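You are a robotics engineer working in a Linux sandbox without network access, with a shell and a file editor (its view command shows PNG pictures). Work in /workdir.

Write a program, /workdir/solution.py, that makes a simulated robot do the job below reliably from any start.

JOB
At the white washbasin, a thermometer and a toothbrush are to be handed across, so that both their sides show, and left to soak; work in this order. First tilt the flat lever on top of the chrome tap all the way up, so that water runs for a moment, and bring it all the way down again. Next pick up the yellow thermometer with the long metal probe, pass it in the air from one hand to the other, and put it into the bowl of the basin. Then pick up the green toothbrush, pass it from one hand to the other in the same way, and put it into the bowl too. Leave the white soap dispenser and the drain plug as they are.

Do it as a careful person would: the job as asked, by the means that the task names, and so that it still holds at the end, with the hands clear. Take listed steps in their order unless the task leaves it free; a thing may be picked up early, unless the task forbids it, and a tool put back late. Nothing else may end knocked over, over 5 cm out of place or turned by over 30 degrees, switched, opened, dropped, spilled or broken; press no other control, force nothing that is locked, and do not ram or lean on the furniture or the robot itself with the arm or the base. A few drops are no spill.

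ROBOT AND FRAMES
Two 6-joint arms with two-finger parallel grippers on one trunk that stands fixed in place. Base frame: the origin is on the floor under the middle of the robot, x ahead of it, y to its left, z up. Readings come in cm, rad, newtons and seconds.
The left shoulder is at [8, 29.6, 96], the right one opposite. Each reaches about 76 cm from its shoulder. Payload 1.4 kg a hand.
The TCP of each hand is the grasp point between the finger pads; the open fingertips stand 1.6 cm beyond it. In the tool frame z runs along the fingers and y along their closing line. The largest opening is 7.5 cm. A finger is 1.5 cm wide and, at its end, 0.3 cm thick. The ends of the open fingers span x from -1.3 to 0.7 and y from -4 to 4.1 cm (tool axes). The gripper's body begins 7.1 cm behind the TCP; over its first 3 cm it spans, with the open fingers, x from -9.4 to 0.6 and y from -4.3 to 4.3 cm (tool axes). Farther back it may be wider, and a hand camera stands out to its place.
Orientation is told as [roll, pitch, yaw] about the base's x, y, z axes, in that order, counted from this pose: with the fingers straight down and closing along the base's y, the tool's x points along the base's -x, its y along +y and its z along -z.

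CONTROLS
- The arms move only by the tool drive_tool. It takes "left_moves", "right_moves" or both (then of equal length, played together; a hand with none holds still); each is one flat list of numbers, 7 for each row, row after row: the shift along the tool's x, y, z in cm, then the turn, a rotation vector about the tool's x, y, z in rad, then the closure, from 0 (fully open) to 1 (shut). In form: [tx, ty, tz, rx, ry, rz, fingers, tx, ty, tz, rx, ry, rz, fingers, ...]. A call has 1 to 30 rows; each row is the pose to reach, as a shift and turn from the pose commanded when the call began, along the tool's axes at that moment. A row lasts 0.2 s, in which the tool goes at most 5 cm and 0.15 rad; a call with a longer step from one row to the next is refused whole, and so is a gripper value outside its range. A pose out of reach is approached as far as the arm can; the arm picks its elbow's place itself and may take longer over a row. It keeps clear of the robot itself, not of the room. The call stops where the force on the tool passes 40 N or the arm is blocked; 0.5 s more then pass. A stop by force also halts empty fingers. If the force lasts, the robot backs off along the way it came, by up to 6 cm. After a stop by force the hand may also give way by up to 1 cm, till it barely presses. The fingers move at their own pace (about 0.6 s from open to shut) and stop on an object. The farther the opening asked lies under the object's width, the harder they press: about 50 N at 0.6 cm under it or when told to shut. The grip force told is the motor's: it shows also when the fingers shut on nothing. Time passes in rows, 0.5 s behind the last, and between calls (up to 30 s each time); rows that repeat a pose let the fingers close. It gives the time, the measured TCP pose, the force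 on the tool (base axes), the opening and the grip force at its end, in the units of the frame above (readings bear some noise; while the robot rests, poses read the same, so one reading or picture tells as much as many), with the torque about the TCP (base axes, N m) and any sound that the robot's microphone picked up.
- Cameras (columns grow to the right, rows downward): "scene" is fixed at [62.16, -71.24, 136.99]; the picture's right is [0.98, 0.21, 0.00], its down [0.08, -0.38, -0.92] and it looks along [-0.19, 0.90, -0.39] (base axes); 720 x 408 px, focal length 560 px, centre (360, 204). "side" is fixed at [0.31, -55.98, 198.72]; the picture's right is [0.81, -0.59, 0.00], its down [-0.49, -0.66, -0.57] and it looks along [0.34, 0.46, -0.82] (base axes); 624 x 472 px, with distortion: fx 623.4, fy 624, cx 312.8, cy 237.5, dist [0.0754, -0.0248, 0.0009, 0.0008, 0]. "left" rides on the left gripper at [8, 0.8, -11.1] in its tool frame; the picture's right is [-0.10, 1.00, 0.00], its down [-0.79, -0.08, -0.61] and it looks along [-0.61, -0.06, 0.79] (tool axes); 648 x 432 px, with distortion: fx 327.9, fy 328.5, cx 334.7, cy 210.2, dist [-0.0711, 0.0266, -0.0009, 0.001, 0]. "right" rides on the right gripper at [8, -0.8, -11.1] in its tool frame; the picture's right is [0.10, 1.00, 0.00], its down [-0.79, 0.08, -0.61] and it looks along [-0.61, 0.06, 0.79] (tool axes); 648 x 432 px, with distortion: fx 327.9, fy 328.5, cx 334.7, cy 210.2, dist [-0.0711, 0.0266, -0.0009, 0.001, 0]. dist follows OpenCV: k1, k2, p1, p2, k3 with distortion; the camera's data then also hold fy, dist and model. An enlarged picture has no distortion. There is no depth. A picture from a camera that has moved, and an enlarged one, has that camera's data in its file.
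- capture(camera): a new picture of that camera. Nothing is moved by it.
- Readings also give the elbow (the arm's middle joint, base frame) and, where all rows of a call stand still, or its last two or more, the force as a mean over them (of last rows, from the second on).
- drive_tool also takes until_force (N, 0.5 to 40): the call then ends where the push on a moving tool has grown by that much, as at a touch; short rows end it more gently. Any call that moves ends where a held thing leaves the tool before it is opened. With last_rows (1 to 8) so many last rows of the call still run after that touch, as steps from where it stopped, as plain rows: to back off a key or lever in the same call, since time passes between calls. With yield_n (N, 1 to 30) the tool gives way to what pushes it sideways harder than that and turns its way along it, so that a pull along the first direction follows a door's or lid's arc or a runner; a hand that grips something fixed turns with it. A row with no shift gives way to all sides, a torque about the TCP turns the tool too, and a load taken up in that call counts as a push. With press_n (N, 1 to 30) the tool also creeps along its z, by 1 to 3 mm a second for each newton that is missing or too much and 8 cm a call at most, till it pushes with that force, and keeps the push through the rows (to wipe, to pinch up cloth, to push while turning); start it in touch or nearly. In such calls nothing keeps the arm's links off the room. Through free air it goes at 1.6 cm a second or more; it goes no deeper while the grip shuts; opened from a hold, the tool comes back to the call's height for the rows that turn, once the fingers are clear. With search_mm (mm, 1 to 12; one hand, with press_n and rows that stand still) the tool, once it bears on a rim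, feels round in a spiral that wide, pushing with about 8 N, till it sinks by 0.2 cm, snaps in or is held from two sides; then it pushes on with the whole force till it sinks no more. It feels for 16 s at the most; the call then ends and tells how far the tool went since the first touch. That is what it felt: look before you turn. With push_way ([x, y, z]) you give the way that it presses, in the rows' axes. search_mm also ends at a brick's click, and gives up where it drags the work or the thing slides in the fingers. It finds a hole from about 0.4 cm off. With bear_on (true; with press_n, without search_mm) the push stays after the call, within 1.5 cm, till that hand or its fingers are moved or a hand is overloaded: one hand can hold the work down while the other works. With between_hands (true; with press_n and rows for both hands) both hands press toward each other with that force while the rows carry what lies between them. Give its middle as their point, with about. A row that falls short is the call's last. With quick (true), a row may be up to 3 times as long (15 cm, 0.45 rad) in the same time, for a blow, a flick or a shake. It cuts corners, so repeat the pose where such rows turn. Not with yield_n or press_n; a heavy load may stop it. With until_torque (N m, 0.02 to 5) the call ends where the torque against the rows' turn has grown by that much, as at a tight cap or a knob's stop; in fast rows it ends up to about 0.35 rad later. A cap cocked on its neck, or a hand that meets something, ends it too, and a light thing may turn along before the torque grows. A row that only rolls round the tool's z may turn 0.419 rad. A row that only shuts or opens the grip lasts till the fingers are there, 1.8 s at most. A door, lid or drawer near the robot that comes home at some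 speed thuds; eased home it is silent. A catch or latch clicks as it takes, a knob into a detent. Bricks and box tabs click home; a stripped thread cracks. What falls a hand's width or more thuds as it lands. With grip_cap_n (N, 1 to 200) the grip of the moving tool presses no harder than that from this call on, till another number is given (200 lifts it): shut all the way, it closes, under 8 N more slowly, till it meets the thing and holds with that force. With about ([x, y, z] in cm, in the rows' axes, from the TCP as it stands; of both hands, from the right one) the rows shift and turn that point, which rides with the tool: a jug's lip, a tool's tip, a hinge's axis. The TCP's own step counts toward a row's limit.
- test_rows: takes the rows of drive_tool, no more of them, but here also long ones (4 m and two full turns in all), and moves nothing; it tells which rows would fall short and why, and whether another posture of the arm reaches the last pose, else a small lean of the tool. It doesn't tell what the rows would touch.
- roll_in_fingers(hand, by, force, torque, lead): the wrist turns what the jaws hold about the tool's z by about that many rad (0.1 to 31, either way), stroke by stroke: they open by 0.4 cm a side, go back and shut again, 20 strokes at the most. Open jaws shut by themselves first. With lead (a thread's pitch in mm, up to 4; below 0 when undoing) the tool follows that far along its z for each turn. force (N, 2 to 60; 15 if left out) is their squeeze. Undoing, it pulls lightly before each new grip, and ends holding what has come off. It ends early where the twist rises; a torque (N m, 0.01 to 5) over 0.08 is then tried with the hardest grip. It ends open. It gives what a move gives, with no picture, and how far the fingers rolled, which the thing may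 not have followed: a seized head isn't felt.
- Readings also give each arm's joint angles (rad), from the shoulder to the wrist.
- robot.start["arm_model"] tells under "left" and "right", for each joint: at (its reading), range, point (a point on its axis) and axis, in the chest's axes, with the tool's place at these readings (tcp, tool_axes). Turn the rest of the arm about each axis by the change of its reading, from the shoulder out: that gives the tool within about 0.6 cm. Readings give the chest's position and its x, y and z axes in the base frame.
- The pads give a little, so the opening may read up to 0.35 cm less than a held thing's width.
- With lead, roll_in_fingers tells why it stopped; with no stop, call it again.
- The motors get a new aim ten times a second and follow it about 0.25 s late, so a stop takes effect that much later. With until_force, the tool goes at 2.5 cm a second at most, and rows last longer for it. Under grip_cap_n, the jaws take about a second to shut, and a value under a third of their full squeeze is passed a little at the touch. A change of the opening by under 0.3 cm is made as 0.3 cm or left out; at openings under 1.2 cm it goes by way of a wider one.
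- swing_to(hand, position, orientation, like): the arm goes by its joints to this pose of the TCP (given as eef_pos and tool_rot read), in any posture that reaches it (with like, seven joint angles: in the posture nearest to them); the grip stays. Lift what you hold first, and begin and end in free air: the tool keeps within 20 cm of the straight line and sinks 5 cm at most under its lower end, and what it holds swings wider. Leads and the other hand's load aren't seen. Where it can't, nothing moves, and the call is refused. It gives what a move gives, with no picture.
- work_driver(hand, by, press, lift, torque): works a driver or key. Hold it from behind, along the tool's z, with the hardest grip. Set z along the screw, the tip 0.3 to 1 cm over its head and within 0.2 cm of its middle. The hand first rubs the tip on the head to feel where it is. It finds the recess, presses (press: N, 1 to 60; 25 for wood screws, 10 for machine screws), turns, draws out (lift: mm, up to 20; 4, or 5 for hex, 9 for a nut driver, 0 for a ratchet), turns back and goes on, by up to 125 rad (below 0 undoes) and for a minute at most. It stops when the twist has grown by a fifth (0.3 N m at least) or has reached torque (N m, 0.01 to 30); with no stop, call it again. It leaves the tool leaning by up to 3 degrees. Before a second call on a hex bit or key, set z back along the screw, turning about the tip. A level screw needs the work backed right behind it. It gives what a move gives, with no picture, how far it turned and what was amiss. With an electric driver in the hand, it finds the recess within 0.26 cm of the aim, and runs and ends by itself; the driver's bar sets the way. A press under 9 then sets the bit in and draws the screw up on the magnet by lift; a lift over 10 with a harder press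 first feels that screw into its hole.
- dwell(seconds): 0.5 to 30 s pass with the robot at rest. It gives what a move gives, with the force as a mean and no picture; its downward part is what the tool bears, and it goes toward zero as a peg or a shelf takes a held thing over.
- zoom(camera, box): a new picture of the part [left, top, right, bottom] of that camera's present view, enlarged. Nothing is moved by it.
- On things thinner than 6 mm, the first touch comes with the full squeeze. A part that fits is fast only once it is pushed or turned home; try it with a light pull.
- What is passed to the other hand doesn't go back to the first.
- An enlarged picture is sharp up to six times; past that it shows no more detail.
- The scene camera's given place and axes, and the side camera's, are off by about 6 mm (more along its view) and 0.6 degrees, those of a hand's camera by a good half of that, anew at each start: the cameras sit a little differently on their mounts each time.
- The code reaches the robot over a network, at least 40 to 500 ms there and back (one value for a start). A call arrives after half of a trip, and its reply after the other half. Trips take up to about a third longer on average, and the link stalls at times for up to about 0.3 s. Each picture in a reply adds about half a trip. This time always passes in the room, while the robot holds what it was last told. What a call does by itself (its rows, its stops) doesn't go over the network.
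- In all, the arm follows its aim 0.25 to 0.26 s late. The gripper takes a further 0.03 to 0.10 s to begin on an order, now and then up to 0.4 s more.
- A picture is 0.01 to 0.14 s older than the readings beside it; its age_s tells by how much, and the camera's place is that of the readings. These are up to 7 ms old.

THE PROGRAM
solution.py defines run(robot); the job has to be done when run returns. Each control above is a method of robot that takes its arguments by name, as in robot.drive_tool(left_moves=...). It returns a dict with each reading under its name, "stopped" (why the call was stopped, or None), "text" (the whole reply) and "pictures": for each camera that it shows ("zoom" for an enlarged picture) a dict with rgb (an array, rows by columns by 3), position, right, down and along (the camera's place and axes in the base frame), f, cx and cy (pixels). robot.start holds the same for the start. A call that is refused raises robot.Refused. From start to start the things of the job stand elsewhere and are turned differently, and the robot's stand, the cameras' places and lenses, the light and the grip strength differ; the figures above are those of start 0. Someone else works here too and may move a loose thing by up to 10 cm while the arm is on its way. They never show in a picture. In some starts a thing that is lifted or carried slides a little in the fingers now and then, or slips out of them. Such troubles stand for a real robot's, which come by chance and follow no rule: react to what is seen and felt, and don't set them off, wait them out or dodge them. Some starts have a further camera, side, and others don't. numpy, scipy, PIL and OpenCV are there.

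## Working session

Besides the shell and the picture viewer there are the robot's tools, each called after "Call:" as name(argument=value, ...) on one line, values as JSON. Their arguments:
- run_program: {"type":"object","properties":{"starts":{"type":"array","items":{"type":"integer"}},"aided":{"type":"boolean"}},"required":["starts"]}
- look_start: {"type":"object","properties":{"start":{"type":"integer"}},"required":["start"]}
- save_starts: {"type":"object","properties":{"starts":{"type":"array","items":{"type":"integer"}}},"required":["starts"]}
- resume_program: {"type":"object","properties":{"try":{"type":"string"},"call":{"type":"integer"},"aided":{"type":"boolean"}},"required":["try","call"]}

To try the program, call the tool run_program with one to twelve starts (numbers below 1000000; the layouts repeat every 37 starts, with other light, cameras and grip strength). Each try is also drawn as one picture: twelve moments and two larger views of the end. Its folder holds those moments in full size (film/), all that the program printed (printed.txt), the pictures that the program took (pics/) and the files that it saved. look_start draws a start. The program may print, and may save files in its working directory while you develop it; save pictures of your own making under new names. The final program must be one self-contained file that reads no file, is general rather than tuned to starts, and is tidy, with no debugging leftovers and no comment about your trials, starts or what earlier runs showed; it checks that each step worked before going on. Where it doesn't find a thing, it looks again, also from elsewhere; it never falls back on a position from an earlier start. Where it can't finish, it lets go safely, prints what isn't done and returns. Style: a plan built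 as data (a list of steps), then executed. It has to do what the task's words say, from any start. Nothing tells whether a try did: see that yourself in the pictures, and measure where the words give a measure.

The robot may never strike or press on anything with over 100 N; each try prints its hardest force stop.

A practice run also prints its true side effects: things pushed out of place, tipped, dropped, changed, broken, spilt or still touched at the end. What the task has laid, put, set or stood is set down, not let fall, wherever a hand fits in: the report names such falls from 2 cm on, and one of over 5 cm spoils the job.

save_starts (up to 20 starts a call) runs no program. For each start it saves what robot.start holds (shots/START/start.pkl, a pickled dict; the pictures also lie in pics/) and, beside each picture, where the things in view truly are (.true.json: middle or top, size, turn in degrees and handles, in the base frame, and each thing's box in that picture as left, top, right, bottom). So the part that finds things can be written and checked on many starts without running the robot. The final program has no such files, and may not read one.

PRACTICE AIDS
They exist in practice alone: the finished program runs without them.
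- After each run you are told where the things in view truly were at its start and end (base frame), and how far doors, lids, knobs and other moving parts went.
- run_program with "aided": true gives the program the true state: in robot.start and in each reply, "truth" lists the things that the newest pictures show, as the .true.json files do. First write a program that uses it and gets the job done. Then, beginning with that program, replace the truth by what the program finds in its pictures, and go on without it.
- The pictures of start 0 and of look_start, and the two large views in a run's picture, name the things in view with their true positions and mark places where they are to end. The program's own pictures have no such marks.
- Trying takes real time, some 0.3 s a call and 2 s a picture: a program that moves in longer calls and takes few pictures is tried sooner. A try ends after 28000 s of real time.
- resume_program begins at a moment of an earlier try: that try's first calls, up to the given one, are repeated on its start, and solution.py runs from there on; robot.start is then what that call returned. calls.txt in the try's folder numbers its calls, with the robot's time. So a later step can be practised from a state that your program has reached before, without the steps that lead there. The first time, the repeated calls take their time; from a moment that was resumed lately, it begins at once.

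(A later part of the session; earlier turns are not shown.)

Call:
run_program(starts=[37,49,55,56,60,64,72,39,40,46,47,48], aided=true)

```text
start 37: the program ran to its end; ended at 279 s after 97 calls; force stops 0; side effects: none; picture: runs/011_start37/film.png
truly, at the start (base frame, cm): basin tap lever middle [68.9, -1.8, 100.6], turned to -0.0 degrees (shut 0.0, open 28.0); bath thermometer middle [59.5, 14.1, 86.3], turned 120.0 degrees; washbasin middle [58.8, -12.4, 79.8], turned 45.0 degrees; toothbrush middle [43.9, 8.5, 86.6], turned -138.0 degrees; toilet roll middle [42.4, 24.7, 67.7], turned 45.0 degrees; flush plate small button middle [35.3, 40.1, 103.8], slid to -0.0 (shut 0.0, open 0.3); washstand upper drawer middle [50.3, -20.8, 67.9], slid to 0.0 (shut 0.0, open 26.0); pop-up plug middle [59.0, -14.5, 77.7], slid to 0.0 (shut 0.0, open 1.4); bath thermometer button middle [63.4, 7.1, 87.3], slid to -0.0 (shut 0.0, open 0.3); flush plate large button middle [28.5, 47.0, 103.8], slid to -0.0 (shut 0.0, open 0.3); basin tap collar middle [70.1, -0.6, 98.9], turned to -0.0 degrees (shut -45.0, open 45.0)
truly, at the end (base frame, cm): basin tap lever middle [68.9, -1.8, 100.6], turned to -0.0 degrees (shut 0.0, open 28.0); bath thermometer middle [52.3, -17.7, 76.8], turned 134.0 degrees; washbasin middle [58.8, -12.4, 79.8], turned 45.0 degrees; toothbrush middle [49.5, -7.4, 77.2], turned -166.0 degrees; flush plate small button middle [35.3, 40.1, 103.8], slid to -0.0 (shut 0.0, open 0.3); toilet roll middle [42.4, 24.7, 67.7], turned 45.0 degrees; bath thermometer button middle [57.8, -23.6, 76.2], slid to -0.0 (shut 0.0, open 0.3); flush plate large button middle [28.5, 47.0, 103.8], slid to -0.0 (shut 0.0, open 0.3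); pop-up plug middle [59.0, -14.5, 77.6], slid to 0.0 (shut 0.0, open 1.4); basin tap collar middle [70.1, -0.6, 98.9], turned to 0.1 degrees (shut -45.0, open 45.0); washstand upper drawer middle [50.3, -20.8, 67.9], slid to 0.0 (shut 0.0, open 26.0); white hand soap dispenser pump middle [85.3, -12.5, 102.7], slid to -0.0 (shut 0.0, open 1.4); hand soap dispenser middle [84.5, -12.1, 92.9], turned 45.0 degrees
truly, parts that move: basin tap lever turns from 0 (shut) to 28 (open) degrees: -0 at the start, -0 to 28 on the way, -0 at the end; flush plate small button slides from 0 (shut) to 3 (open) mm: -0 at the start, -0 to -0 on the way, -0 at the end; washstand upper drawer slides from 0 (shut) to 260 (open) mm: 0 at the start, 0 to 0 on the way, 0 at the end; pop-up plug slides from 0 (shut) to 14 (open) mm: 0 at the start, 0 to 0 on the way, 0 at the end; bath thermometer button slides from 0 (shut) to 3 (open) mm: -0 at the start, -0 to -0 on the way, -0 at the end; flush plate large button slides from 0 (shut) to 3 (open) mm: -0 at the start, -0 to -0 on the way, -0 at the end; basin tap collar turns from -45 (shut) to 45 (open) degrees: -0 at the start, -0 to 0.1 on the way, 0.1 at the end; white hand soap dispenser pump slides from 0 (shut) to 14 (open) mm: -0 at the start, -0 to -0 on the way, -0 at the end

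start 49: the program ran to its end; ended at 209 s after 86 calls; force stops 0; side effects: none; picture: runs/011_start49/film.png
truly, at the start (base frame, cm): basin tap lever middle [68.9, -1.8, 100.6], turned to -0.0 degrees (shut 0.0, open 28.0); bath thermometer middle [64.8, 7.5, 86.3], turned -22.0 degrees; washbasin middle [58.8, -12.4, 79.8], turned 45.0 degrees; toothbrush middle [56.7, 6.3, 86.6], turned 135.0 degrees; bath thermometer button middle [57.4, 10.5, 87.3], slid to -0.0 (shut 0.0, open 0.3); toilet roll middle [42.4, 24.7, 67.7], turned 45.0 degrees; flush plate small button middle [35.3, 40.1, 103.8], slid to -0.0 (shut 0.0, open 0.3); washstand upper drawer middle [50.3, -20.8, 67.9], slid to 0.0 (shut 0.0, open 26.0); pop-up plug middle [59.0, -14.5, 77.7], slid to 0.0 (shut 0.0, open 1.4); flush plate large button middle [28.5, 47.0, 103.8], slid to -0.0 (shut 0.0, open 0.3); basin tap collar middle [70.1, -0.6, 98.9], turned to -0.0 degrees (shut -45.0, open 45.0)
truly, at the end (base frame, cm): basin tap lever middle [68.9, -1.8, 100.6], turned to 0.0 degrees (shut 0.0, open 28.0); bath thermometer middle [51.9, -15.7, 76.7], turned -45.0 degrees; washbasin middle [58.8, -12.4, 79.8], turned 45.0 degrees; toothbrush middle [51.8, -18.3, 76.8], turned 136.0 degrees; flush plate small button middle [35.3, 40.1, 103.8], slid to -0.0 (shut 0.0, open 0.3); toilet roll middle [42.4, 24.7, 67.7], turned 45.0 degrees; flush plate large button middle [28.5, 47.0, 103.8], slid to -0.0 (shut 0.0, open 0.3); pop-up plug middle [59.0, -14.5, 77.7], slid to 0.0 (shut 0.0, open 1.4); bath thermometer button middle [46.2, -10.0, 76.3], slid to -0.0 (shut 0.0, open 0.3); basin tap collar middle [70.1, -0.6, 98.9], turned to 0.1 degrees (shut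 -45.0, open 45.0); washstand upper drawer middle [50.3, -20.8, 67.9], slid to 0.0 (shut 0.0, open 26.0); white hand soap dispenser pump middle [89.8, -17.1, 102.7], slid to -0.0 (shut 0.0, open 1.4)
truly, parts that move: basin tap lever turns from 0 (shut) to 28 (open) degrees: -0 at the start, -0 to 28 on the way, 0 at the end; bath thermometer button slides from 0 (shut) to 3 (open) mm: -0 at the start, -0 to -0 on the way, -0 at the end; flush plate small button slides from 0 (shut) to 3 (open) mm: -0 at the start, -0 to -0 on the way, -0 at the end; washstand upper drawer slides from 0 (shut) to 260 (open) mm: 0 at the start, 0 to 0 on the way, 0 at the end; pop-up plug slides from 0 (shut) to 14 (open) mm: 0 at the start, 0 to 0 on the way, 0 at the end; flush plate large button slides from 0 (shut) to 3 (open) mm: -0 at the start, -0 to -0 on the way, -0 at the end; basin tap collar turns from -45 (shut) to 45 (open) degrees: -0 at the start, -0 to 0.1 on the way, 0.1 at the end; white hand soap dispenser pump slides from 0 (shut) to 14 (open) mm: -0 at the start, -0 to -0 on the way, -0 at the end

start 55: the program ran to its end; ended at 218 s after 88 calls; force stops 0; side effects: none; picture: runs/011_start55/film.png
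truly, at the start (base frame, cm): basin tap lever middle [65.4, 1.8, 100.6], turned to -0.0 degrees (shut 0.0, open 28.0); bath thermometer middle [57.7, 13.0, 86.3], turned 135.0 degrees; washbasin middle [55.2, -8.9, 79.8], turned 45.0 degrees; toothbrush middle [59.0, 6.5, 86.6], turned -48.0 degrees; toilet roll middle [38.9, 28.3, 67.7], turned 45.0 degrees; washstand upper drawer middle [46.8, -17.2, 67.9], slid to 0.0 (shut 0.0, open 26.0); pop-up plug middle [55.5, -11.0, 77.7], slid to 0.0 (shut 0.0, open 1.4); flush plate small button middle [31.8, 43.7, 103.8], slid to -0.0 (shut 0.0, open 0.3); bath thermometer button middle [63.4, 7.4, 87.3], slid to -0.0 (shut 0.0, open 0.3); flush plate large button middle [24.9, 50.5, 103.8], slid to -0.0 (shut 0.0, open 0.3); basin tap collar middle [66.6, 3.0, 98.9], turned to -0.0 degrees (shut -45.0, open 45.0)
truly, at the end (base frame, cm): basin tap lever middle [65.4, 1.8, 100.6], turned to -0.0 degrees (shut 0.0, open 28.0); bath thermometer middle [50.3, -15.9, 76.8], turned 150.0 degrees; washbasin middle [55.2, -8.9, 79.8], turned 45.0 degrees; toothbrush middle [50.0, -6.6, 76.6], turned -5.0 degrees; flush plate small button middle [31.8, 43.7, 103.8], slid to -0.0 (shut 0.0, open 0.3); toilet roll middle [38.9, 28.3, 67.7], turned 45.0 degrees; flush plate large button middle [24.9, 50.5, 103.8], slid to -0.0 (shut 0.0, open 0.3); pop-up plug middle [55.5, -11.0, 77.7], slid to 0.0 (shut 0.0, open 1.4); bath thermometer button middle [57.2, -20.0, 76.2], slid to -0.0 (shut 0.0, open 0.3); basin tap collar middle [66.6, 3.0, 98.9], turned to 0.2 degrees (shut -45.0, open 45.0); washstand upper drawer middle [46.8, -17.2, 67.9], slid to 0.0 (shut 0.0, open 26.0); white hand soap dispenser pump middle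 [87.3, -15.0, 102.7], slid to -0.0 (shut 0.0, open 1.4)
truly, parts that move: basin tap lever turns from 0 (shut) to 28 (open) degrees: -0 at the start, -0 to 28 on the way, -0 at the end; washstand upper drawer slides from 0 (shut) to 260 (open) mm: 0 at the start, 0 to 0 on the way, 0 at the end; pop-up plug slides from 0 (shut) to 14 (open) mm: 0 at the start, 0 to 0 on the way, 0 at the end; flush plate small button slides from 0 (shut) to 3 (open) mm: -0 at the start, -0 to -0 on the way, -0 at the end; bath thermometer button slides from 0 (shut) to 3 (open) mm: -0 at the start, -0 to -0 on the way, -0 at the end; flush plate large button slides from 0 (shut) to 3 (open) mm: -0 at the start, -0 to -0 on the way, -0 at the end; basin tap collar turns from -45 (shut) to 45 (open) degrees: -0 at the start, -0 to 0.2 on the way, 0.2 at the end; white hand soap dispenser pump slides from 0 (shut) to 14 (open) mm: -0 at the start, -0 to -0 on the way, -0 at the end

start 56: the program ran to its end; ended at 88 s after 36 calls; force stops 0; side effects: none; picture: runs/011_start56/film.png
truly, at the start (base frame, cm): basin tap lever middle [68.9, -1.8, 100.6], turned to -0.0 degrees (shut 0.0, open 28.0); bath thermometer middle [63.9, 9.7, 86.3], turned -46.0 degrees; washbasin middle [58.8, -12.4, 79.8], turned 45.0 degrees; toothbrush middle [58.6, 7.2, 86.6], turned 136.0 degrees; bath thermometer button middle [58.3, 15.4, 87.2], slid to -0.0 (shut 0.0, open 0.3); toilet roll middle [42.4, 24.7, 67.7], turned 45.0 degrees; flush plate small button middle [35.3, 40.1, 103.8], slid to -0.0 (shut 0.0, open 0.3); washstand upper drawer middle [50.3, -20.8, 67.9], slid to 0.0 (shut 0.0, open 26.0); pop-up plug middle [59.0, -14.5, 77.7], slid to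 0.0 (shut 0.0, open 1.4); flush plate large button middle [28.5, 47.0, 103.8], slid to -0.0 (shut 0.0, open 0.3); basin tap collar middle [70.1, -0.6, 98.9], turned to -0.0 degrees (shut -45.0, open 45.0)
truly, at the end (base frame, cm): basin tap lever middle [68.9, -1.8, 100.6], turned to 0.0 degrees (shut 0.0, open 28.0); bath thermometer middle [65.3, 11.0, 86.2], turned -45.0 degrees; washbasin middle [58.8, -12.4, 79.8], turned 45.0 degrees; toothbrush middle [58.6, 7.2, 86.6], turned 136.0 degrees; bath thermometer button middle [59.6, 16.7, 87.2], slid to -0.0 (shut 0.0, open 0.3); flush plate small button middle [35.3, 40.1, 103.8], slid to -0.0 (shut 0.0, open 0.3); toilet roll middle [42.4, 24.7, 67.7], turned 45.0 degrees; flush plate large button middle [28.5, 47.0, 103.8], slid to -0.0 (shut 0.0, open 0.3); pop-up plug middle [59.0, -14.5, 77.7], slid to 0.0 (shut 0.0, open 1.4); basin tap collar middle [70.1, -0.6, 98.9], turned to 0.0 degrees (shut -45.0, open 45.0); washstand upper drawer middle [50.3, -20.8, 67.9], slid to 0.0 (shut 0.0, open 26.0); white hand soap dispenser pump middle [88.1, -15.3, 102.7], slid to -0.0 (shut 0.0, open 1.4); hand soap dispenser middle [87.3, -14.9, 92.9], turned 45.0 degrees
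truly, parts that move: basin tap lever turns from 0 (shut) to 28 (open) degrees: -0 at the start, -0 to 28 on the way, 0 at the end; bath thermometer button slides from 0 (shut) to 3 (open) mm: -0 at the start, -0 to -0 on the way, -0 at the end; flush plate small button slides from 0 (shut) to 3 (open) mm: -0 at the start, -0 to -0 on the way, -0 at the end; washstand upper drawer slides from 0 (shut) to 260 (open) mm: 0 at the start, 0 to 0 on the way, 0 at the end; pop-up plug slides from 0 (shut) to 14 (open) mm: 0 at the start, 0 to 0 on the way, 0 at the end; flush plate large button slides from 0 (shut) to 3 (open) mm: -0 at the start, -0 to -0 on the way, -0 at the end; basin tap collar turns from -45 (shut) to 45 (open) degrees: -0 at the start, -0 to -0 on the way, 0 at the end; white hand soap dispenser pump slides from 0 (shut) to 14 (open) mm: -0 at the start, -0 to -0 on the way, -0 at the end
Not done: no hand can get at the thermometer

start 60: the program ran to its end; ended at 244 s after 100 calls; force stops 0; side effects: none; picture: runs/011_start60/film.png
truly, at the start (base frame, cm): basin tap lever middle [65.4, 1.8, 100.6], turned to -0.0 degrees (shut 0.0, open 28.0); bath thermometer middle [56.0, 12.0, 86.4], turned -48.0 degrees; washbasin middle [55.2, -8.9, 79.8], turned 45.0 degrees; toothbrush middle [42.2, 16.1, 86.5], turned 50.0 degrees; bath thermometer button middle [50.7, 18.0, 87.3], slid to -0.0 (shut 0.0, open 0.3); toilet roll middle [38.9, 28.3, 67.7], turned 45.0 degrees; washstand upper drawer middle [46.8, -17.2, 67.9], slid to 0.0 (shut 0.0, open 26.0); flush plate small button middle [31.8, 43.7, 103.8], slid to -0.0 (shut 0.0, open 0.3); pop-up plug middle [55.5, -11.0, 77.7], slid to 0.0 (shut 0.0,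 open 1.4); flush plate large button middle [24.9, 50.5, 103.8], slid to -0.0 (shut 0.0, open 0.3); basin tap collar middle [66.6, 3.0, 98.9], turned to -0.0 degrees (shut -45.0, open 45.0)
truly, at the end (base frame, cm): basin tap lever middle [65.4, 1.8, 100.6], turned to 0.0 degrees (shut 0.0, open 28.0); bath thermometer middle [48.6, -12.8, 76.7], turned -44.0 degrees; washbasin middle [55.2, -8.9, 79.8], turned 45.0 degrees; toothbrush middle [49.0, -15.6, 76.8], turned -41.0 degrees; flush plate small button middle [31.8, 43.7, 103.8], slid to -0.0 (shut 0.0, open 0.3); flush plate large button middle [24.9, 50.5, 103.8], slid to -0.0 (shut 0.0, open 0.3); pop-up plug middle [55.5, -11.0, 77.7], slid to 0.0 (shut 0.0, open 1.4); basin tap collar middle [66.6, 3.0, 98.9], turned to -0.2 degrees (shut -45.0, open 45.0); washstand upper drawer middle [46.8, -17.2, 67.9], slid to 0.0 (shut 0.0, open 26.0); white hand soap dispenser pump middle [80.9, -8.1, 102.7], slid to -0.0 (shut 0.0, open 1.4); hand soap dispenser middle [80.1, -7.7, 92.9], turned 45.0 degrees
truly, parts that move: basin tap lever turns from 0 (shut) to 28 (open) degrees: -0 at the start, -0 to 28 on the way, 0 at the end; bath thermometer button slides from 0 (shut) to 3 (open) mm: -0 at the start, -0 to -0 on the way, -0 at the end; washstand upper drawer slides from 0 (shut) to 260 (open) mm: 0 at the start, 0 to 0 on the way, 0 at the end; flush plate small button slides from 0 (shut) to 3 (open) mm: -0 at the start, -0 to -0 on the way, -0 at the end; pop-up plug slides from 0 (shut) to 14 (open) mm: 0 at the start, 0 to 0 on the way, 0 at the end; flush plate large button slides from 0 (shut) to 3 (open) mm: -0 at the start, -0 to -0 on the way, -0 at the end; basin tap collar turns from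 -45 (shut) to 45 (open) degrees: -0 at the start, -0.2 to 0.1 on the way, -0.2 at the end; white hand soap dispenser pump slides from 0 (shut) to 14 (open) mm: -0 at the start, -0 to -0 on the way, -0 at the end

start 64: the program ran to its end; ended at 229 s after 95 calls; force stops 0; side effects: none; picture: runs/011_start64/film.png
truly, at the start (base frame, cm): basin tap lever middle [68.9, -1.8, 100.6], turned to -0.0 degrees (shut 0.0, open 28.0); bath thermometer middle [59.6, 13.7, 86.3], turned -49.0 degrees; washbasin middle [58.8, -12.4, 79.8], turned 45.0 degrees; toothbrush middle [58.7, 5.3, 86.6], turned 143.0 degrees; bath thermometer button middle [54.4, 19.8, 87.2], slid to -0.0 (shut 0.0, open 0.3); toilet roll middle [42.4, 24.7, 67.7], turned 45.0 degrees; flush plate small button middle [35.3, 40.1, 103.8], slid to -0.0 (shut 0.0, open 0.3); washstand upper drawer middle [50.3, -20.8, 67.9], slid to 0.0 (shut 0.0, open 26.0); pop-up plug middle [59.0, -14.5, 77.7], slid to 0.0 (shut 0.0, open 1.4); flush plate large button middle [28.5, 47.0, 103.8], slid to -0.0 (shut 0.0, open 0.3); basin tap collar middle [70.1, -0.6, 98.9], turned to -0.0 degrees (shut -45.0, open 45.0)
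truly, at the end (base frame, cm): basin tap lever middle [68.9, -1.8, 100.6], turned to 0.0 degrees (shut 0.0, open 28.0); bath thermometer middle [54.2, -19.9, 76.8], turned -44.0 degrees; washbasin middle [58.8, -12.4, 79.8], turned 45.0 degrees; toothbrush middle [51.5, -19.9, 77.0], turned 136.0 degrees; flush plate small button middle [35.3, 40.1, 103.8], slid to -0.0 (shut 0.0, open 0.3); toilet roll middle [42.4, 24.7, 67.7], turned 45.0 degrees; bath thermometer button middle [48.4, -14.3, 76.2], slid to -0.0 (shut 0.0, open 0.3); flush plate large button middle [28.5, 47.0, 103.8], slid to -0.0 (shut 0.0, open 0.3); pop-up plug middle [59.0, -14.5, 77.7], slid to 0.0 (shut 0.0, open 1.4); basin tap collar middle [70.1, -0.6, 98.9], turned to -0.1 degrees (shut -45.0, open 45.0); washstand upper drawer middle [50.3, -20.8, 67.9], slid to 0.0 (shut 0.0, open 26.0); white hand soap dispenser pump middle [90.7, -18.3, 102.7], slid to -0.0 (shut 0.0, open 1.4)
truly, parts that move: basin tap lever turns from 0 (shut) to 28 (open) degrees: -0 at the start, -0 to 28 on the way, 0 at the end; bath thermometer button slides from 0 (shut) to 3 (open) mm: -0 at the start, -0 to 0.8 on the way, -0 at the end; flush plate small button slides from 0 (shut) to 3 (open) mm: -0 at the start, -0 to -0 on the way, -0 at the end; washstand upper drawer slides from 0 (shut) to 260 (open) mm: 0 at the start, 0 to 0 on the way, 0 at the end; pop-up plug slides from 0 (shut) to 14 (open) mm: 0 at the start, 0 to 0 on the way, 0 at the end; flush plate large button slides from 0 (shut) to 3 (open) mm: -0 at the start, -0 to -0 on the way, -0 at the end; basin tap collar turns from -45 (shut) to 45 (open) degrees: -0 at the start, -0.1 to -0 on the way, -0.1 at the end; white hand soap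 dispenser pump slides from 0 (shut) to 14 (open) mm: -0 at the start, -0 to -0 on the way, -0 at the end

start 72: the program ran to its end; ended at 230 s after 88 calls; force stops 0; side effects: none; picture: runs/011_start72/film.png
truly, at the start (base frame, cm): basin tap lever middle [68.9, -1.8, 100.6], turned to -0.0 degrees (shut 0.0, open 28.0); bath thermometer middle [61.6, 12.1, 86.3], turned 119.0 degrees; washbasin middle [58.8, -12.4, 79.8], turned 45.0 degrees; toothbrush middle [54.4, 10.5, 86.6], turned 135.0 degrees; toilet roll middle [42.4, 24.7, 67.7], turned 45.0 degrees; washstand upper drawer middle [50.3, -20.8, 67.9], slid to 0.0 (shut 0.0, open 26.0); pop-up plug middle [59.0, -14.5, 77.7], slid to 0.0 (shut 0.0, open 1.4); flush plate large button middle [28.5, 47.0, 103.8], slid to -0.0 (shut 0.0, open 0.3); bath thermometer button middle [65.6, 5.1, 87.3], slid to -0.0 (shut 0.0, open 0.3); basin tap collar middle [70.1, -0.6, 98.9], turned to -0.0 degrees (shut -45.0, open 45.0)
truly, at the end (base frame, cm): basin tap lever middle [68.9, -1.8, 100.6], turned to 0.0 degrees (shut 0.0, open 28.0); bath thermometer middle [52.3, -18.0, 76.8], turned 134.0 degrees; washbasin middle [58.8, -12.4, 79.8], turned 45.0 degrees; toothbrush middle [49.5, -7.8, 77.3], turned -153.0 degrees; flush plate small button middle [35.3, 40.1, 103.8], slid to -0.0 (shut 0.0, open 0.3); toilet roll middle [42.4, 24.7, 67.7], turned 45.0 degrees; flush plate large button middle [28.5, 47.0, 103.8], slid to -0.0 (shut 0.0, open 0.3); pop-up plug middle [59.0, -14.5, 77.7], slid to 0.0 (shut 0.0, open 1.4); basin tap collar middle [70.1, -0.6, 98.9], turned to -0.0 degrees (shut -45.0, open 45.0); washstand upper drawer middle [50.3, -20.8,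 67.9], slid to 0.0 (shut 0.0, open 26.0); white hand soap dispenser pump middle [87.3, -13.0, 102.7], slid to -0.0 (shut 0.0, open 1.4); hand soap dispenser middle [86.6, -12.4, 92.9], turned 45.0 degrees
truly, parts that move: basin tap lever turns from 0 (shut) to 28 (open) degrees: -0 at the start, -0 to 28 on the way, 0 at the end; washstand upper drawer slides from 0 (shut) to 260 (open) mm: 0 at the start, 0 to 0 on the way, 0 at the end; pop-up plug slides from 0 (shut) to 14 (open) mm: 0 at the start, 0 to 0 on the way, 0 at the end; flush plate large button slides from 0 (shut) to 3 (open) mm: -0 at the start, -0 to -0 on the way, -0 at the end; bath thermometer button slides from 0 (shut) to 3 (open) mm: -0 at the start, -0 to -0 on the way, -0 at the end; basin tap collar turns from -45 (shut) to 45 (open) degrees: -0 at the start, -0.1 to -0 on the way, -0 at the end; white hand soap dispenser pump slides from 0 (shut) to 14 (open) mm: -0 at the start, -0 to -0 on the way, -0 at the end; flush plate small button slides from 0 (shut) to 3 (open) mm: -0 at the start, -0 to -0 on the way, -0 at the end

start 39: the program ran to its end; ended at 224 s after 91 calls; force stops 0; side effects: none; picture: runs/011_start39/film.png
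truly, at the start (base frame, cm): basin tap lever middle [65.4, 1.8, 100.6], turned to -0.0 degrees (shut 0.0, open 28.0); bath thermometer middle [58.0, 13.4, 86.3], turned 143.0 degrees; washbasin middle [55.2, -8.9, 79.8], turned 45.0 degrees; toothbrush middle [47.7, 15.2, 86.6], turned 135.0 degrees; toilet roll middle [38.9, 28.3, 67.7], turned 45.0 degrees; washstand upper drawer middle [46.8, -17.2, 67.9], slid to 0.0 (shut 0.0, open 26.0); flush plate small button middle [31.8, 43.7, 103.8], slid to -0.0 (shut 0.0, open 0.3); pop-up plug middle [55.5, -11.0, 77.7], slid to 0.0 (shut 0.0, open 1.4); bath thermometer button middle [64.5, 8.5, 87.2], slid to -0.0 (shut 0.0, open 0.3); flush plate large button middle [24.9, 50.5, 103.8], slid to -0.0 (shut 0.0, open 0.3); basin tap collar middle [66.6, 3.0, 98.9], turned to -0.0 degrees (shut -45.0, open 45.0)
truly, at the end (base frame, cm): basin tap lever middle [65.4, 1.8, 100.6], turned to 0.0 degrees (shut 0.0, open 28.0); bath thermometer middle [48.3, -15.0, 76.8], turned 136.0 degrees; washbasin middle [55.2, -8.9, 79.8], turned 45.0 degrees; toothbrush middle [45.9, -4.2, 77.3], turned -165.0 degrees; flush plate small button middle [31.8, 43.7, 103.8], slid to -0.0 (shut 0.0, open 0.3); toilet roll middle [38.9, 28.3, 67.7], turned 45.0 degrees; flush plate large button middle [24.9, 50.5, 103.8], slid to -0.0 (shut 0.0, open 0.3); pop-up plug middle [55.5, -11.0, 77.7], slid to 0.0 (shut 0.0, open 1.4); basin tap collar middle [66.6, 3.0, 98.9], turned to 0.0 degrees (shut -45.0, open 45.0); washstand upper drawer middle [46.8, -17.2, 67.9], slid to 0.0 (shut 0.0, open 26.0); white hand soap dispenser pump middle [80.8, -8.0, 102.7], slid to -0.0 (shut 0.0, open 1.4); hand soap dispenser middle [80.0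, -7.6, 92.9], turned 45.0 degrees
truly, parts that move: basin tap lever turns from 0 (shut) to 28 (open) degrees: -0 at the start, -0 to 28 on the way, 0 at the end; washstand upper drawer slides from 0 (shut) to 260 (open) mm: 0 at the start, 0 to 0 on the way, 0 at the end; flush plate small button slides from 0 (shut) to 3 (open) mm: -0 at the start, -0 to -0 on the way, -0 at the end; pop-up plug slides from 0 (shut) to 14 (open) mm: 0 at the start, 0 to 0 on the way, 0 at the end; bath thermometer button slides from 0 (shut) to 3 (open) mm: -0 at the start, -0 to -0 on the way, -0 at the end; flush plate large button slides from 0 (shut) to 3 (open) mm: -0 at the start, -0 to -0 on the way, -0 at the end; basin tap collar turns from -45 (shut) to 45 (open) degrees: -0 at the start, -0 to -0 on the way, 0 at the end; white hand soap dispenser pump slides from 0 (shut) to 14 (open) mm: -0 at the start, -0 to -0 on the way, -0 at the end

start 40: the program ran to its end; ended at 236 s after 99 calls; force stops 0; side effects: none; picture: runs/011_start40/film.png
truly, at the start (base frame, cm): basin tap lever middle [65.4, 1.8, 100.6], turned to -0.0 degrees (shut 0.0, open 28.0); bath thermometer middle [59.5, 12.7, 86.3], turned 135.0 degrees; washbasin middle [55.2, -8.9, 79.8], turned 45.0 degrees; toothbrush middle [55.8, 8.5, 86.6], turned 141.0 degrees; toilet roll middle [38.9, 28.3, 67.7], turned 45.0 degrees; washstand upper drawer middle [46.8, -17.2, 67.9], slid to 0.0 (shut 0.0, open 26.0); pop-up plug middle [55.5, -11.0, 77.7], slid to 0.0 (shut 0.0, open 1.4); flush plate small button middle [31.8, 43.7, 103.8], slid to -0.0 (shut 0.0, open 0.3); bath thermometer button middle [65.2, 7.1, 87.3], slid to -0.0 (shut 0.0, open 0.3); flush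 plate large button middle [24.9, 50.5, 103.8], slid to -0.0 (shut 0.0, open 0.3); basin tap collar middle [66.6, 3.0, 98.9], turned to -0.0 degrees (shut -45.0, open 45.0)
truly, at the end (base frame, cm): basin tap lever middle [65.4, 1.8, 100.6], turned to 0.0 degrees (shut 0.0, open 28.0); bath thermometer middle [49.1, -15.0, 76.8], turned 135.0 degrees; washbasin middle [55.2, -8.9, 79.8], turned 45.0 degrees; toothbrush middle [46.9, -3.3, 77.5], turned -150.0 degrees; flush plate small button middle [31.8, 43.7, 103.8], slid to -0.0 (shut 0.0, open 0.3); toilet roll middle [38.9, 28.3, 67.7], turned 45.0 degrees; flush plate large button middle [24.9, 50.5, 103.8], slid to -0.0 (shut 0.0, open 0.3); bath thermometer button middle [54.8, -20.7, 76.3], slid to -0.0 (shut 0.0, open 0.3); pop-up plug middle [55.5, -11.0, 77.7], slid to 0.0 (shut 0.0, open 1.4); basin tap collar middle [66.6, 3.0, 98.9], turned to 0.2 degrees (shut -45.0, open 45.0); washstand upper drawer middle [46.8, -17.2, 67.9], slid to 0.0 (shut 0.0, open 26.0); white hand soap dispenser pump middle [87.2, -14.8, 102.7], slid to -0.0 (shut 0.0, open 1.4)
truly, parts that move: basin tap lever turns from 0 (shut) to 28 (open) degrees: -0 at the start, -0 to 28 on the way, 0 at the end; washstand upper drawer slides from 0 (shut) to 260 (open) mm: 0 at the start, 0 to 0 on the way, 0 at the end; pop-up plug slides from 0 (shut) to 14 (open) mm: 0 at the start, 0 to 0 on the way, 0 at the end; flush plate small button slides from 0 (shut) to 3 (open) mm: -0 at the start, -0 to -0 on the way, -0 at the end; bath thermometer button slides from 0 (shut) to 3 (open) mm: -0 at the start, -0 to -0 on the way, -0 at the end; flush plate large button slides from 0 (shut) to 3 (open) mm: -0 at the start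, -0 to -0 on the way, -0 at the end; basin tap collar turns from -45 (shut) to 45 (open) degrees: -0 at the start, -0 to 0.2 on the way, 0.2 at the end; white hand soap dispenser pump slides from 0 (shut) to 14 (open) mm: -0 at the start, -0 to -0 on the way, -0 at the end

start 46: the program ran to its end; ended at 250 s after 91 calls; force stops 0; side effects: none; picture: runs/011_start46/film.png
truly, at the start (base frame, cm): basin tap lever middle [65.4, 1.8, 100.6], turned to -0.0 degrees (shut 0.0, open 28.0); bath thermometer middle [57.4, 16.1, 86.3], turned -43.0 degrees; washbasin middle [55.2, -8.9, 79.8], turned 45.0 degrees; toothbrush middle [52.6, 10.4, 86.6], turned 135.0 degrees; bath thermometer button middle [51.6, 21.6, 87.2], slid to -0.0 (shut 0.0, open 0.3); toilet roll middle [38.9, 28.3, 67.7], turned 45.0 degrees; washstand upper drawer middle [46.8, -17.2, 67.9], slid to 0.0 (shut 0.0, open 26.0); pop-up plug middle [55.5, -11.0, 77.7], slid to 0.0 (shut 0.0, open 1.4); flush plate small button middle [31.8, 43.7, 103.8], slid to -0.0 (shut 0.0, open 0.3); flush plate large button middle [24.9, 50.5, 103.8], slid to -0.0 (shut 0.0, open 0.3); basin tap collar middle [66.6, 3.0, 98.9], turned to -0.0 degrees (shut -45.0, open 45.0)
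truly, at the end (base frame, cm): basin tap lever middle [65.4, 1.8, 100.6], turned to -0.0 degrees (shut 0.0, open 28.0); bath thermometer middle [48.9, -12.2, 76.7], turned -45.0 degrees; washbasin middle [55.2, -8.9, 79.8], turned 45.0 degrees; toothbrush middle [48.8, -15.1, 76.8], turned 137.0 degrees; flush plate small button middle [31.8, 43.7, 103.8], slid to -0.0 (shut 0.0, open 0.3); toilet roll middle [38.9, 28.3, 67.7], turned 45.0 degrees; flush plate large button middle [24.9, 50.5, 103.8], slid to -0.0 (shut 0.0, open 0.3); pop-up plug middle [55.5, -11.0, 77.6], slid to 0.0 (shut 0.0, open 1.4); bath thermometer button middle [43.1, -6.6, 76.3], slid to -0.0 (shut 0.0, open 0.3); basin tap collar middle [66.6, 3.0, 98.9], turned to -0.0 degrees (shut -45.0, open 45.0); washstand upper drawer middle [46.8, -17.2, 67.9], slid to 0.0 (shut 0.0, open 26.0); white hand soap dispenser pump middle [85.7, -13.0, 102.7], slid to -0.0 (shut 0.0, open 1.4); hand soap dispenser middle [84.8, -12.5, 92.9], turned 45.0 degrees
truly, parts that move: basin tap lever turns from 0 (shut) to 28 (open) degrees: -0 at the start, -0 to 28 on the way, -0 at the end; bath thermometer button slides from 0 (shut) to 3 (open) mm: -0 at the start, -0 to -0 on the way, -0 at the end; washstand upper drawer slides from 0 (shut) to 260 (open) mm: 0 at the start, 0 to 0 on the way, 0 at the end; pop-up plug slides from 0 (shut) to 14 (open) mm: 0 at the start, 0 to 0 on the way, 0 at the end; flush plate small button slides from 0 (shut) to 3 (open) mm: -0 at the start, -0 to -0 on the way, -0 at the end; flush plate large button slides from 0 (shut) to 3 (open) mm: -0 at the start, -0 to -0 on the way, -0 at the end; basin tap collar turns from -45 (shut) to 45 (open) degrees: -0 at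 the start, -0 to -0 on the way, -0 at the end; white hand soap dispenser pump slides from 0 (shut) to 14 (open) mm: -0 at the start, -0 to -0 on the way, -0 at the end

start 47: the program ran to its end; ended at 231 s after 90 calls; force stops 0; side effects: none; picture: runs/011_start47/film.png
truly, at the start (base frame, cm): basin tap lever middle [65.4, 1.8, 100.6], turned to -0.0 degrees (shut 0.0, open 28.0); bath thermometer middle [58.4, 15.0, 86.3], turned 124.0 degrees; washbasin middle [55.2, -8.9, 79.8], turned 45.0 degrees; toothbrush middle [52.1, 10.9, 86.6], turned 135.0 degrees; toilet roll middle [38.9, 28.3, 67.7], turned 45.0 degrees; washstand upper drawer middle [46.8, -17.2, 67.9], slid to 0.0 (shut 0.0, open 26.0); pop-up plug middle [55.5, -11.0, 77.7], slid to 0.0 (shut 0.0, open 1.4); flush plate small button middle [31.8, 43.7, 103.8], slid to -0.0 (shut 0.0, open 0.3); bath thermometer button middle [62.9, 8.4, 87.3], slid to -0.0 (shut 0.0, open 0.3); flush plate large button middle [24.9, 50.5, 103.8], slid to -0.0 (shut 0.0, open 0.3); basin tap collar middle [66.6, 3.0, 98.9], turned to -0.0 degrees (shut -45.0, open 45.0)
truly, at the end (base frame, cm): basin tap lever middle [65.4, 1.8, 100.6], turned to -0.0 degrees (shut 0.0, open 28.0); bath thermometer middle [49.0, -14.4, 76.8], turned 135.0 degrees; washbasin middle [55.2, -8.9, 79.8], turned 45.0 degrees; toothbrush middle [45.7, -3.9, 77.3], turned -165.0 degrees; flush plate small button middle [31.8, 43.7, 103.8], slid to -0.0 (shut 0.0, open 0.3); toilet roll middle [38.9, 28.3, 67.7], turned 45.0 degrees; bath thermometer button middle [54.6, -20.2, 76.2], slid to -0.0 (shut 0.0, open 0.3); flush plate large button middle [24.9, 50.5, 103.8], slid to -0.0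 (shut 0.0, open 0.3); pop-up plug middle [55.5, -11.0, 77.7], slid to 0.0 (shut 0.0, open 1.4); basin tap collar middle [66.6, 3.0, 98.9], turned to 0.1 degrees (shut -45.0, open 45.0); washstand upper drawer middle [46.8, -17.2, 67.9], slid to 0.0 (shut 0.0, open 26.0); white hand soap dispenser pump middle [85.2, -12.4, 102.7], slid to -0.0 (shut 0.0, open 1.4); hand soap dispenser middle [84.4, -12.0, 92.9], turned 45.0 degrees
truly, parts that move: basin tap lever turns from 0 (shut) to 28 (open) degrees: -0 at the start, -0 to 28 on the way, -0 at the end; washstand upper drawer slides from 0 (shut) to 260 (open) mm: 0 at the start, 0 to 0 on the way, 0 at the end; pop-up plug slides from 0 (shut) to 14 (open) mm: 0 at the start, 0 to 0 on the way, 0 at the end; flush plate small button slides from 0 (shut) to 3 (open) mm: -0 at the start, -0 to -0 on the way, -0 at the end; bath thermometer button slides from 0 (shut) to 3 (open) mm: -0 at the start, -0 to -0 on the way, -0 at the end; flush plate large button slides from 0 (shut) to 3 (open) mm: -0 at the start, -0 to -0 on the way, -0 at the end; basin tap collar turns from -45 (shut) to 45 (open) degrees: -0 at the start, -0 to 0.1 on the way, 0.1 at the end; white hand soap dispenser pump slides from 0 (shut) to 14 (open) mm: -0 at the start, -0 to -0 on the way, -0 at the end

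start 48: the program ran to its end; ended at 215 s after 86 calls; force stops 0; side effects: none; picture: runs/011_start48/film.png
truly, at the start (base frame, cm): basin tap lever middle [68.9, -1.8, 100.6], turned to -0.0 degrees (shut 0.0, open 28.0); bath thermometer middle [56.3, 16.0, 86.3], turned -46.0 degrees; washbasin middle [58.8, -12.4, 79.8], turned 45.0 degrees; toothbrush middle [56.3, 6.6, 86.6], turned 135.0 degrees; bath thermometer button middle [50.8, 21.8, 87.2], slid to -0.0 (shut 0.0, open 0.3); toilet roll middle [42.4, 24.7, 67.7], turned 45.0 degrees; washstand upper drawer middle [50.3, -20.8, 67.9], slid to 0.0 (shut 0.0, open 26.0); pop-up plug middle [59.0, -14.5, 77.7], slid to 0.0 (shut 0.0, open 1.4); flush plate large button middle [28.5, 47.0, 103.8], slid to -0.0 (shut 0.0, open 0.3); basin tap collar middle [70.1, -0.6, 98.9], turned to -0.0 degrees (shut -45.0, open 45.0)
truly, at the end (base frame, cm): basin tap lever middle [68.9, -1.8, 100.6], turned to 0.0 degrees (shut 0.0, open 28.0); bath thermometer middle [53.3, -17.1, 76.7], turned -45.0 degrees; washbasin middle [58.8, -12.4, 79.8], turned 45.0 degrees; toothbrush middle [51.7, -18.3, 76.8], turned 136.0 degrees; flush plate small button middle [35.3, 40.1, 103.8], slid to -0.0 (shut 0.0, open 0.3); flush plate large button middle [28.5, 47.0, 103.8], slid to -0.0 (shut 0.0, open 0.3); pop-up plug middle [59.0, -14.5, 77.7], slid to 0.0 (shut 0.0, open 1.4); basin tap collar middle [70.1, -0.6, 98.9], turned to 0.2 degrees (shut -45.0, open 45.0); washstand upper drawer middle [50.3, -20.8, 67.9], slid to 0.0 (shut 0.0, open 26.0); white hand soap dispenser pump middle [89.4, -16.8, 102.7], slid to -0.0 (shut 0.0, open 1.4)
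truly, parts that move: basin tap lever turns from 0 (shut) to 28 (open) degrees: -0 at the start, -0 to 28 on the way, 0 at the end; bath thermometer button slides from 0 (shut) to 3 (open) mm: -0 at the start, -0 to -0 on the way, -0 at the end; washstand upper drawer slides from 0 (shut) to 260 (open) mm: 0 at the start, 0 to 0 on the way, 0 at the end; pop-up plug slides from 0 (shut) to 14 (open) mm: 0 at the start, 0 to 0 on the way, 0 at the end; flush plate large button slides from 0 (shut) to 3 (open) mm: -0 at the start, -0 to -0 on the way, -0 at the end; basin tap collar turns from -45 (shut) to 45 (open) degrees: -0 at the start, -0 to 0.2 on the way, 0.2 at the end; flush plate small button slides from 0 (shut) to 3 (open) mm: -0 at the start, -0 to -0 on the way, -0 at the end; white hand soap dispenser pump slides from 0 (shut) to 14 (open) mm: -0 at the start, -0 to -0 on the way, -0 at the end
```

```bash
cd /workdir; cat runs/011_start56/dbg.txt | cut -c1-220 | tail -28; for r in runs/011_*; do echo == $r; grep -E "!|FAIL|RAISE|False|None" $r/dbg.txt | cut -c1-230; done
```

```text
  look 19 right 123456 61 at [-32.83   0.23 105.94] step [-0.15  0.12  0.05] [-0.2  0.2 -0.3]
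    spot thermometer [ 3.1 16.8 86.3] -92 v1.6 err [0.11 0.08 0.09] yaw -1 tilt 2
    spot toothbrush [-2.2 10.9 86.2] 89 v0.6 err [ 0.5   0.01 -0.44] yaw -2 tilt 0
  look 21 left 0235 38 at [-9.19 34.9  95.7 ] step [ 0.05 -0.27  0.29] [1.6 1.2 1.9]
    spot toothbrush [-2.5 10.3 86.3] 91 v0.6 err [ 0.06 -0.55 -0.33] yaw 0 tilt 0
  look 23 left 0123 39 at [-3.54 21.98 98.05] step [ 0.22  0.44 -0.01] [0.2 0.5 0.2]
    spot thermometer [ 2.9 16.8 86.3] -90 v1.8 err [-0.04  0.06  0.  ] yaw 1 tilt 2
    spot toothbrush [-2.6 10.5 86.3] 91 v1.1 err [-0.03 -0.32 -0.29] yaw 0 tilt 0
STEP pick_up thermometer call 23 t 57.4
  plan_pick 0.8s ('[-2.3 -0.4  1.7] x[-0.92 -0.01 -0.4 ] z[ 0.37  0.34 -0.86]', np.float64(4.2))
  look 25 left 023 34 at [ 0.34 21.38 93.31] step [ 0.05 -0.22 -0.02] [ 0.3 -0.3  0.6]
    spot thermometer [ 2.9 17.  86.4] -90 v2.3 err [-0.03  0.19  0.04] yaw 1 tilt 2
    spot toothbrush [-2.6 10.6 86.3] 91 v1.4 err [-0.03 -0.23 -0.32] yaw -0 tilt 0
  look 29 left 023 36 at [ 1.52 20.41 90.1 ] step [-0.02  0.01  0.07] [ 0.  -0.   0.1]
    spot thermometer [ 2.9 16.9 86.4] -90 v2.8 err [-0.05  0.14  0.03] yaw 1 tilt 2
  close_in left True
  grip 31 left 0 -> 0.0 36.5 at [ 2.45 19.11 87.51] moved [-0.26  0.16 -0.76] F [-2.1  4.2  0.3]
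  grip 32 left 4.2 -> 4.16 0.0 at [ 1.02 18.9  87.67] moved [-1.42 -0.2   0.16] F [-4.7  1.4  2.3]
  take_up left False
  plan_pick 0.8s ('[-2.5 -0.4  1.6] x[-0.84  0.05 -0.55] z[ 0.53  0.34 -0.78]', np.float64(4.2))
  look 35 left 023 35 at [ 0.57 22.42 92.45] step [-0.02  0.    0.11] [-0.1 -0.  -0.1]
    spot thermometer [ 4.8 17.  86.4] -90 v0.5 err [-0.03  0.27  0.08] yaw 0 tilt 2
    spot toothbrush [-2.6 10.3 86.3] 90 v1.6 err [-0.   -0.54 -0.32] yaw -1 tilt 0
  close_in left False
  plan_pick 0.8s None
  plan_pick 1.6s None
  RAISED Stuck('no hand can get at the thermometer') 
END 36 87.9
== runs/011_start37
  travel FAILED right [-30.1   5.5  94.5] x[-0.3   0.95  0.03] z[0.95 0.3  0.01] False
== runs/011_start39
   ! 16 stopped in row 3 (right hand): the arm was blocked (hand on something outside); the commanded pose is now the measured one ['stopped in row 3 (right hand): the arm was blocked (hand on something outside); the commanded pos
== runs/011_start40
    fit hand None
  travel FAILED right [-27.3  -0.6  94.3] x[-0.14  0.99 -0.01] z[0.99 0.14 0.03] False
== runs/011_start46
  travel FAILED right [-29.9  -1.3  94.6] x[-0.28  0.96  0.01] z[0.96 0.28 0.02] False
== runs/011_start47
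  close_in left False
== runs/011_start48
== runs/011_start49
== runs/011_start55
== runs/011_start56
  take_up left False
  close_in left False
  plan_pick 0.8s None
  plan_pick 1.6s None
  RAISED Stuck('no hand can get at the thermometer') 
== runs/011_start60
  travel FAILED right [-29.5  -1.5  94. ] x[-0.28  0.96  0.04] z[0.96 0.28 0.01] False
== runs/011_start64
  travel FAILED right [-29.6   5.9  92.1] x[-0.26  0.97  0.03] z[0.97 0.26 0.  ] False
== runs/011_start72
```

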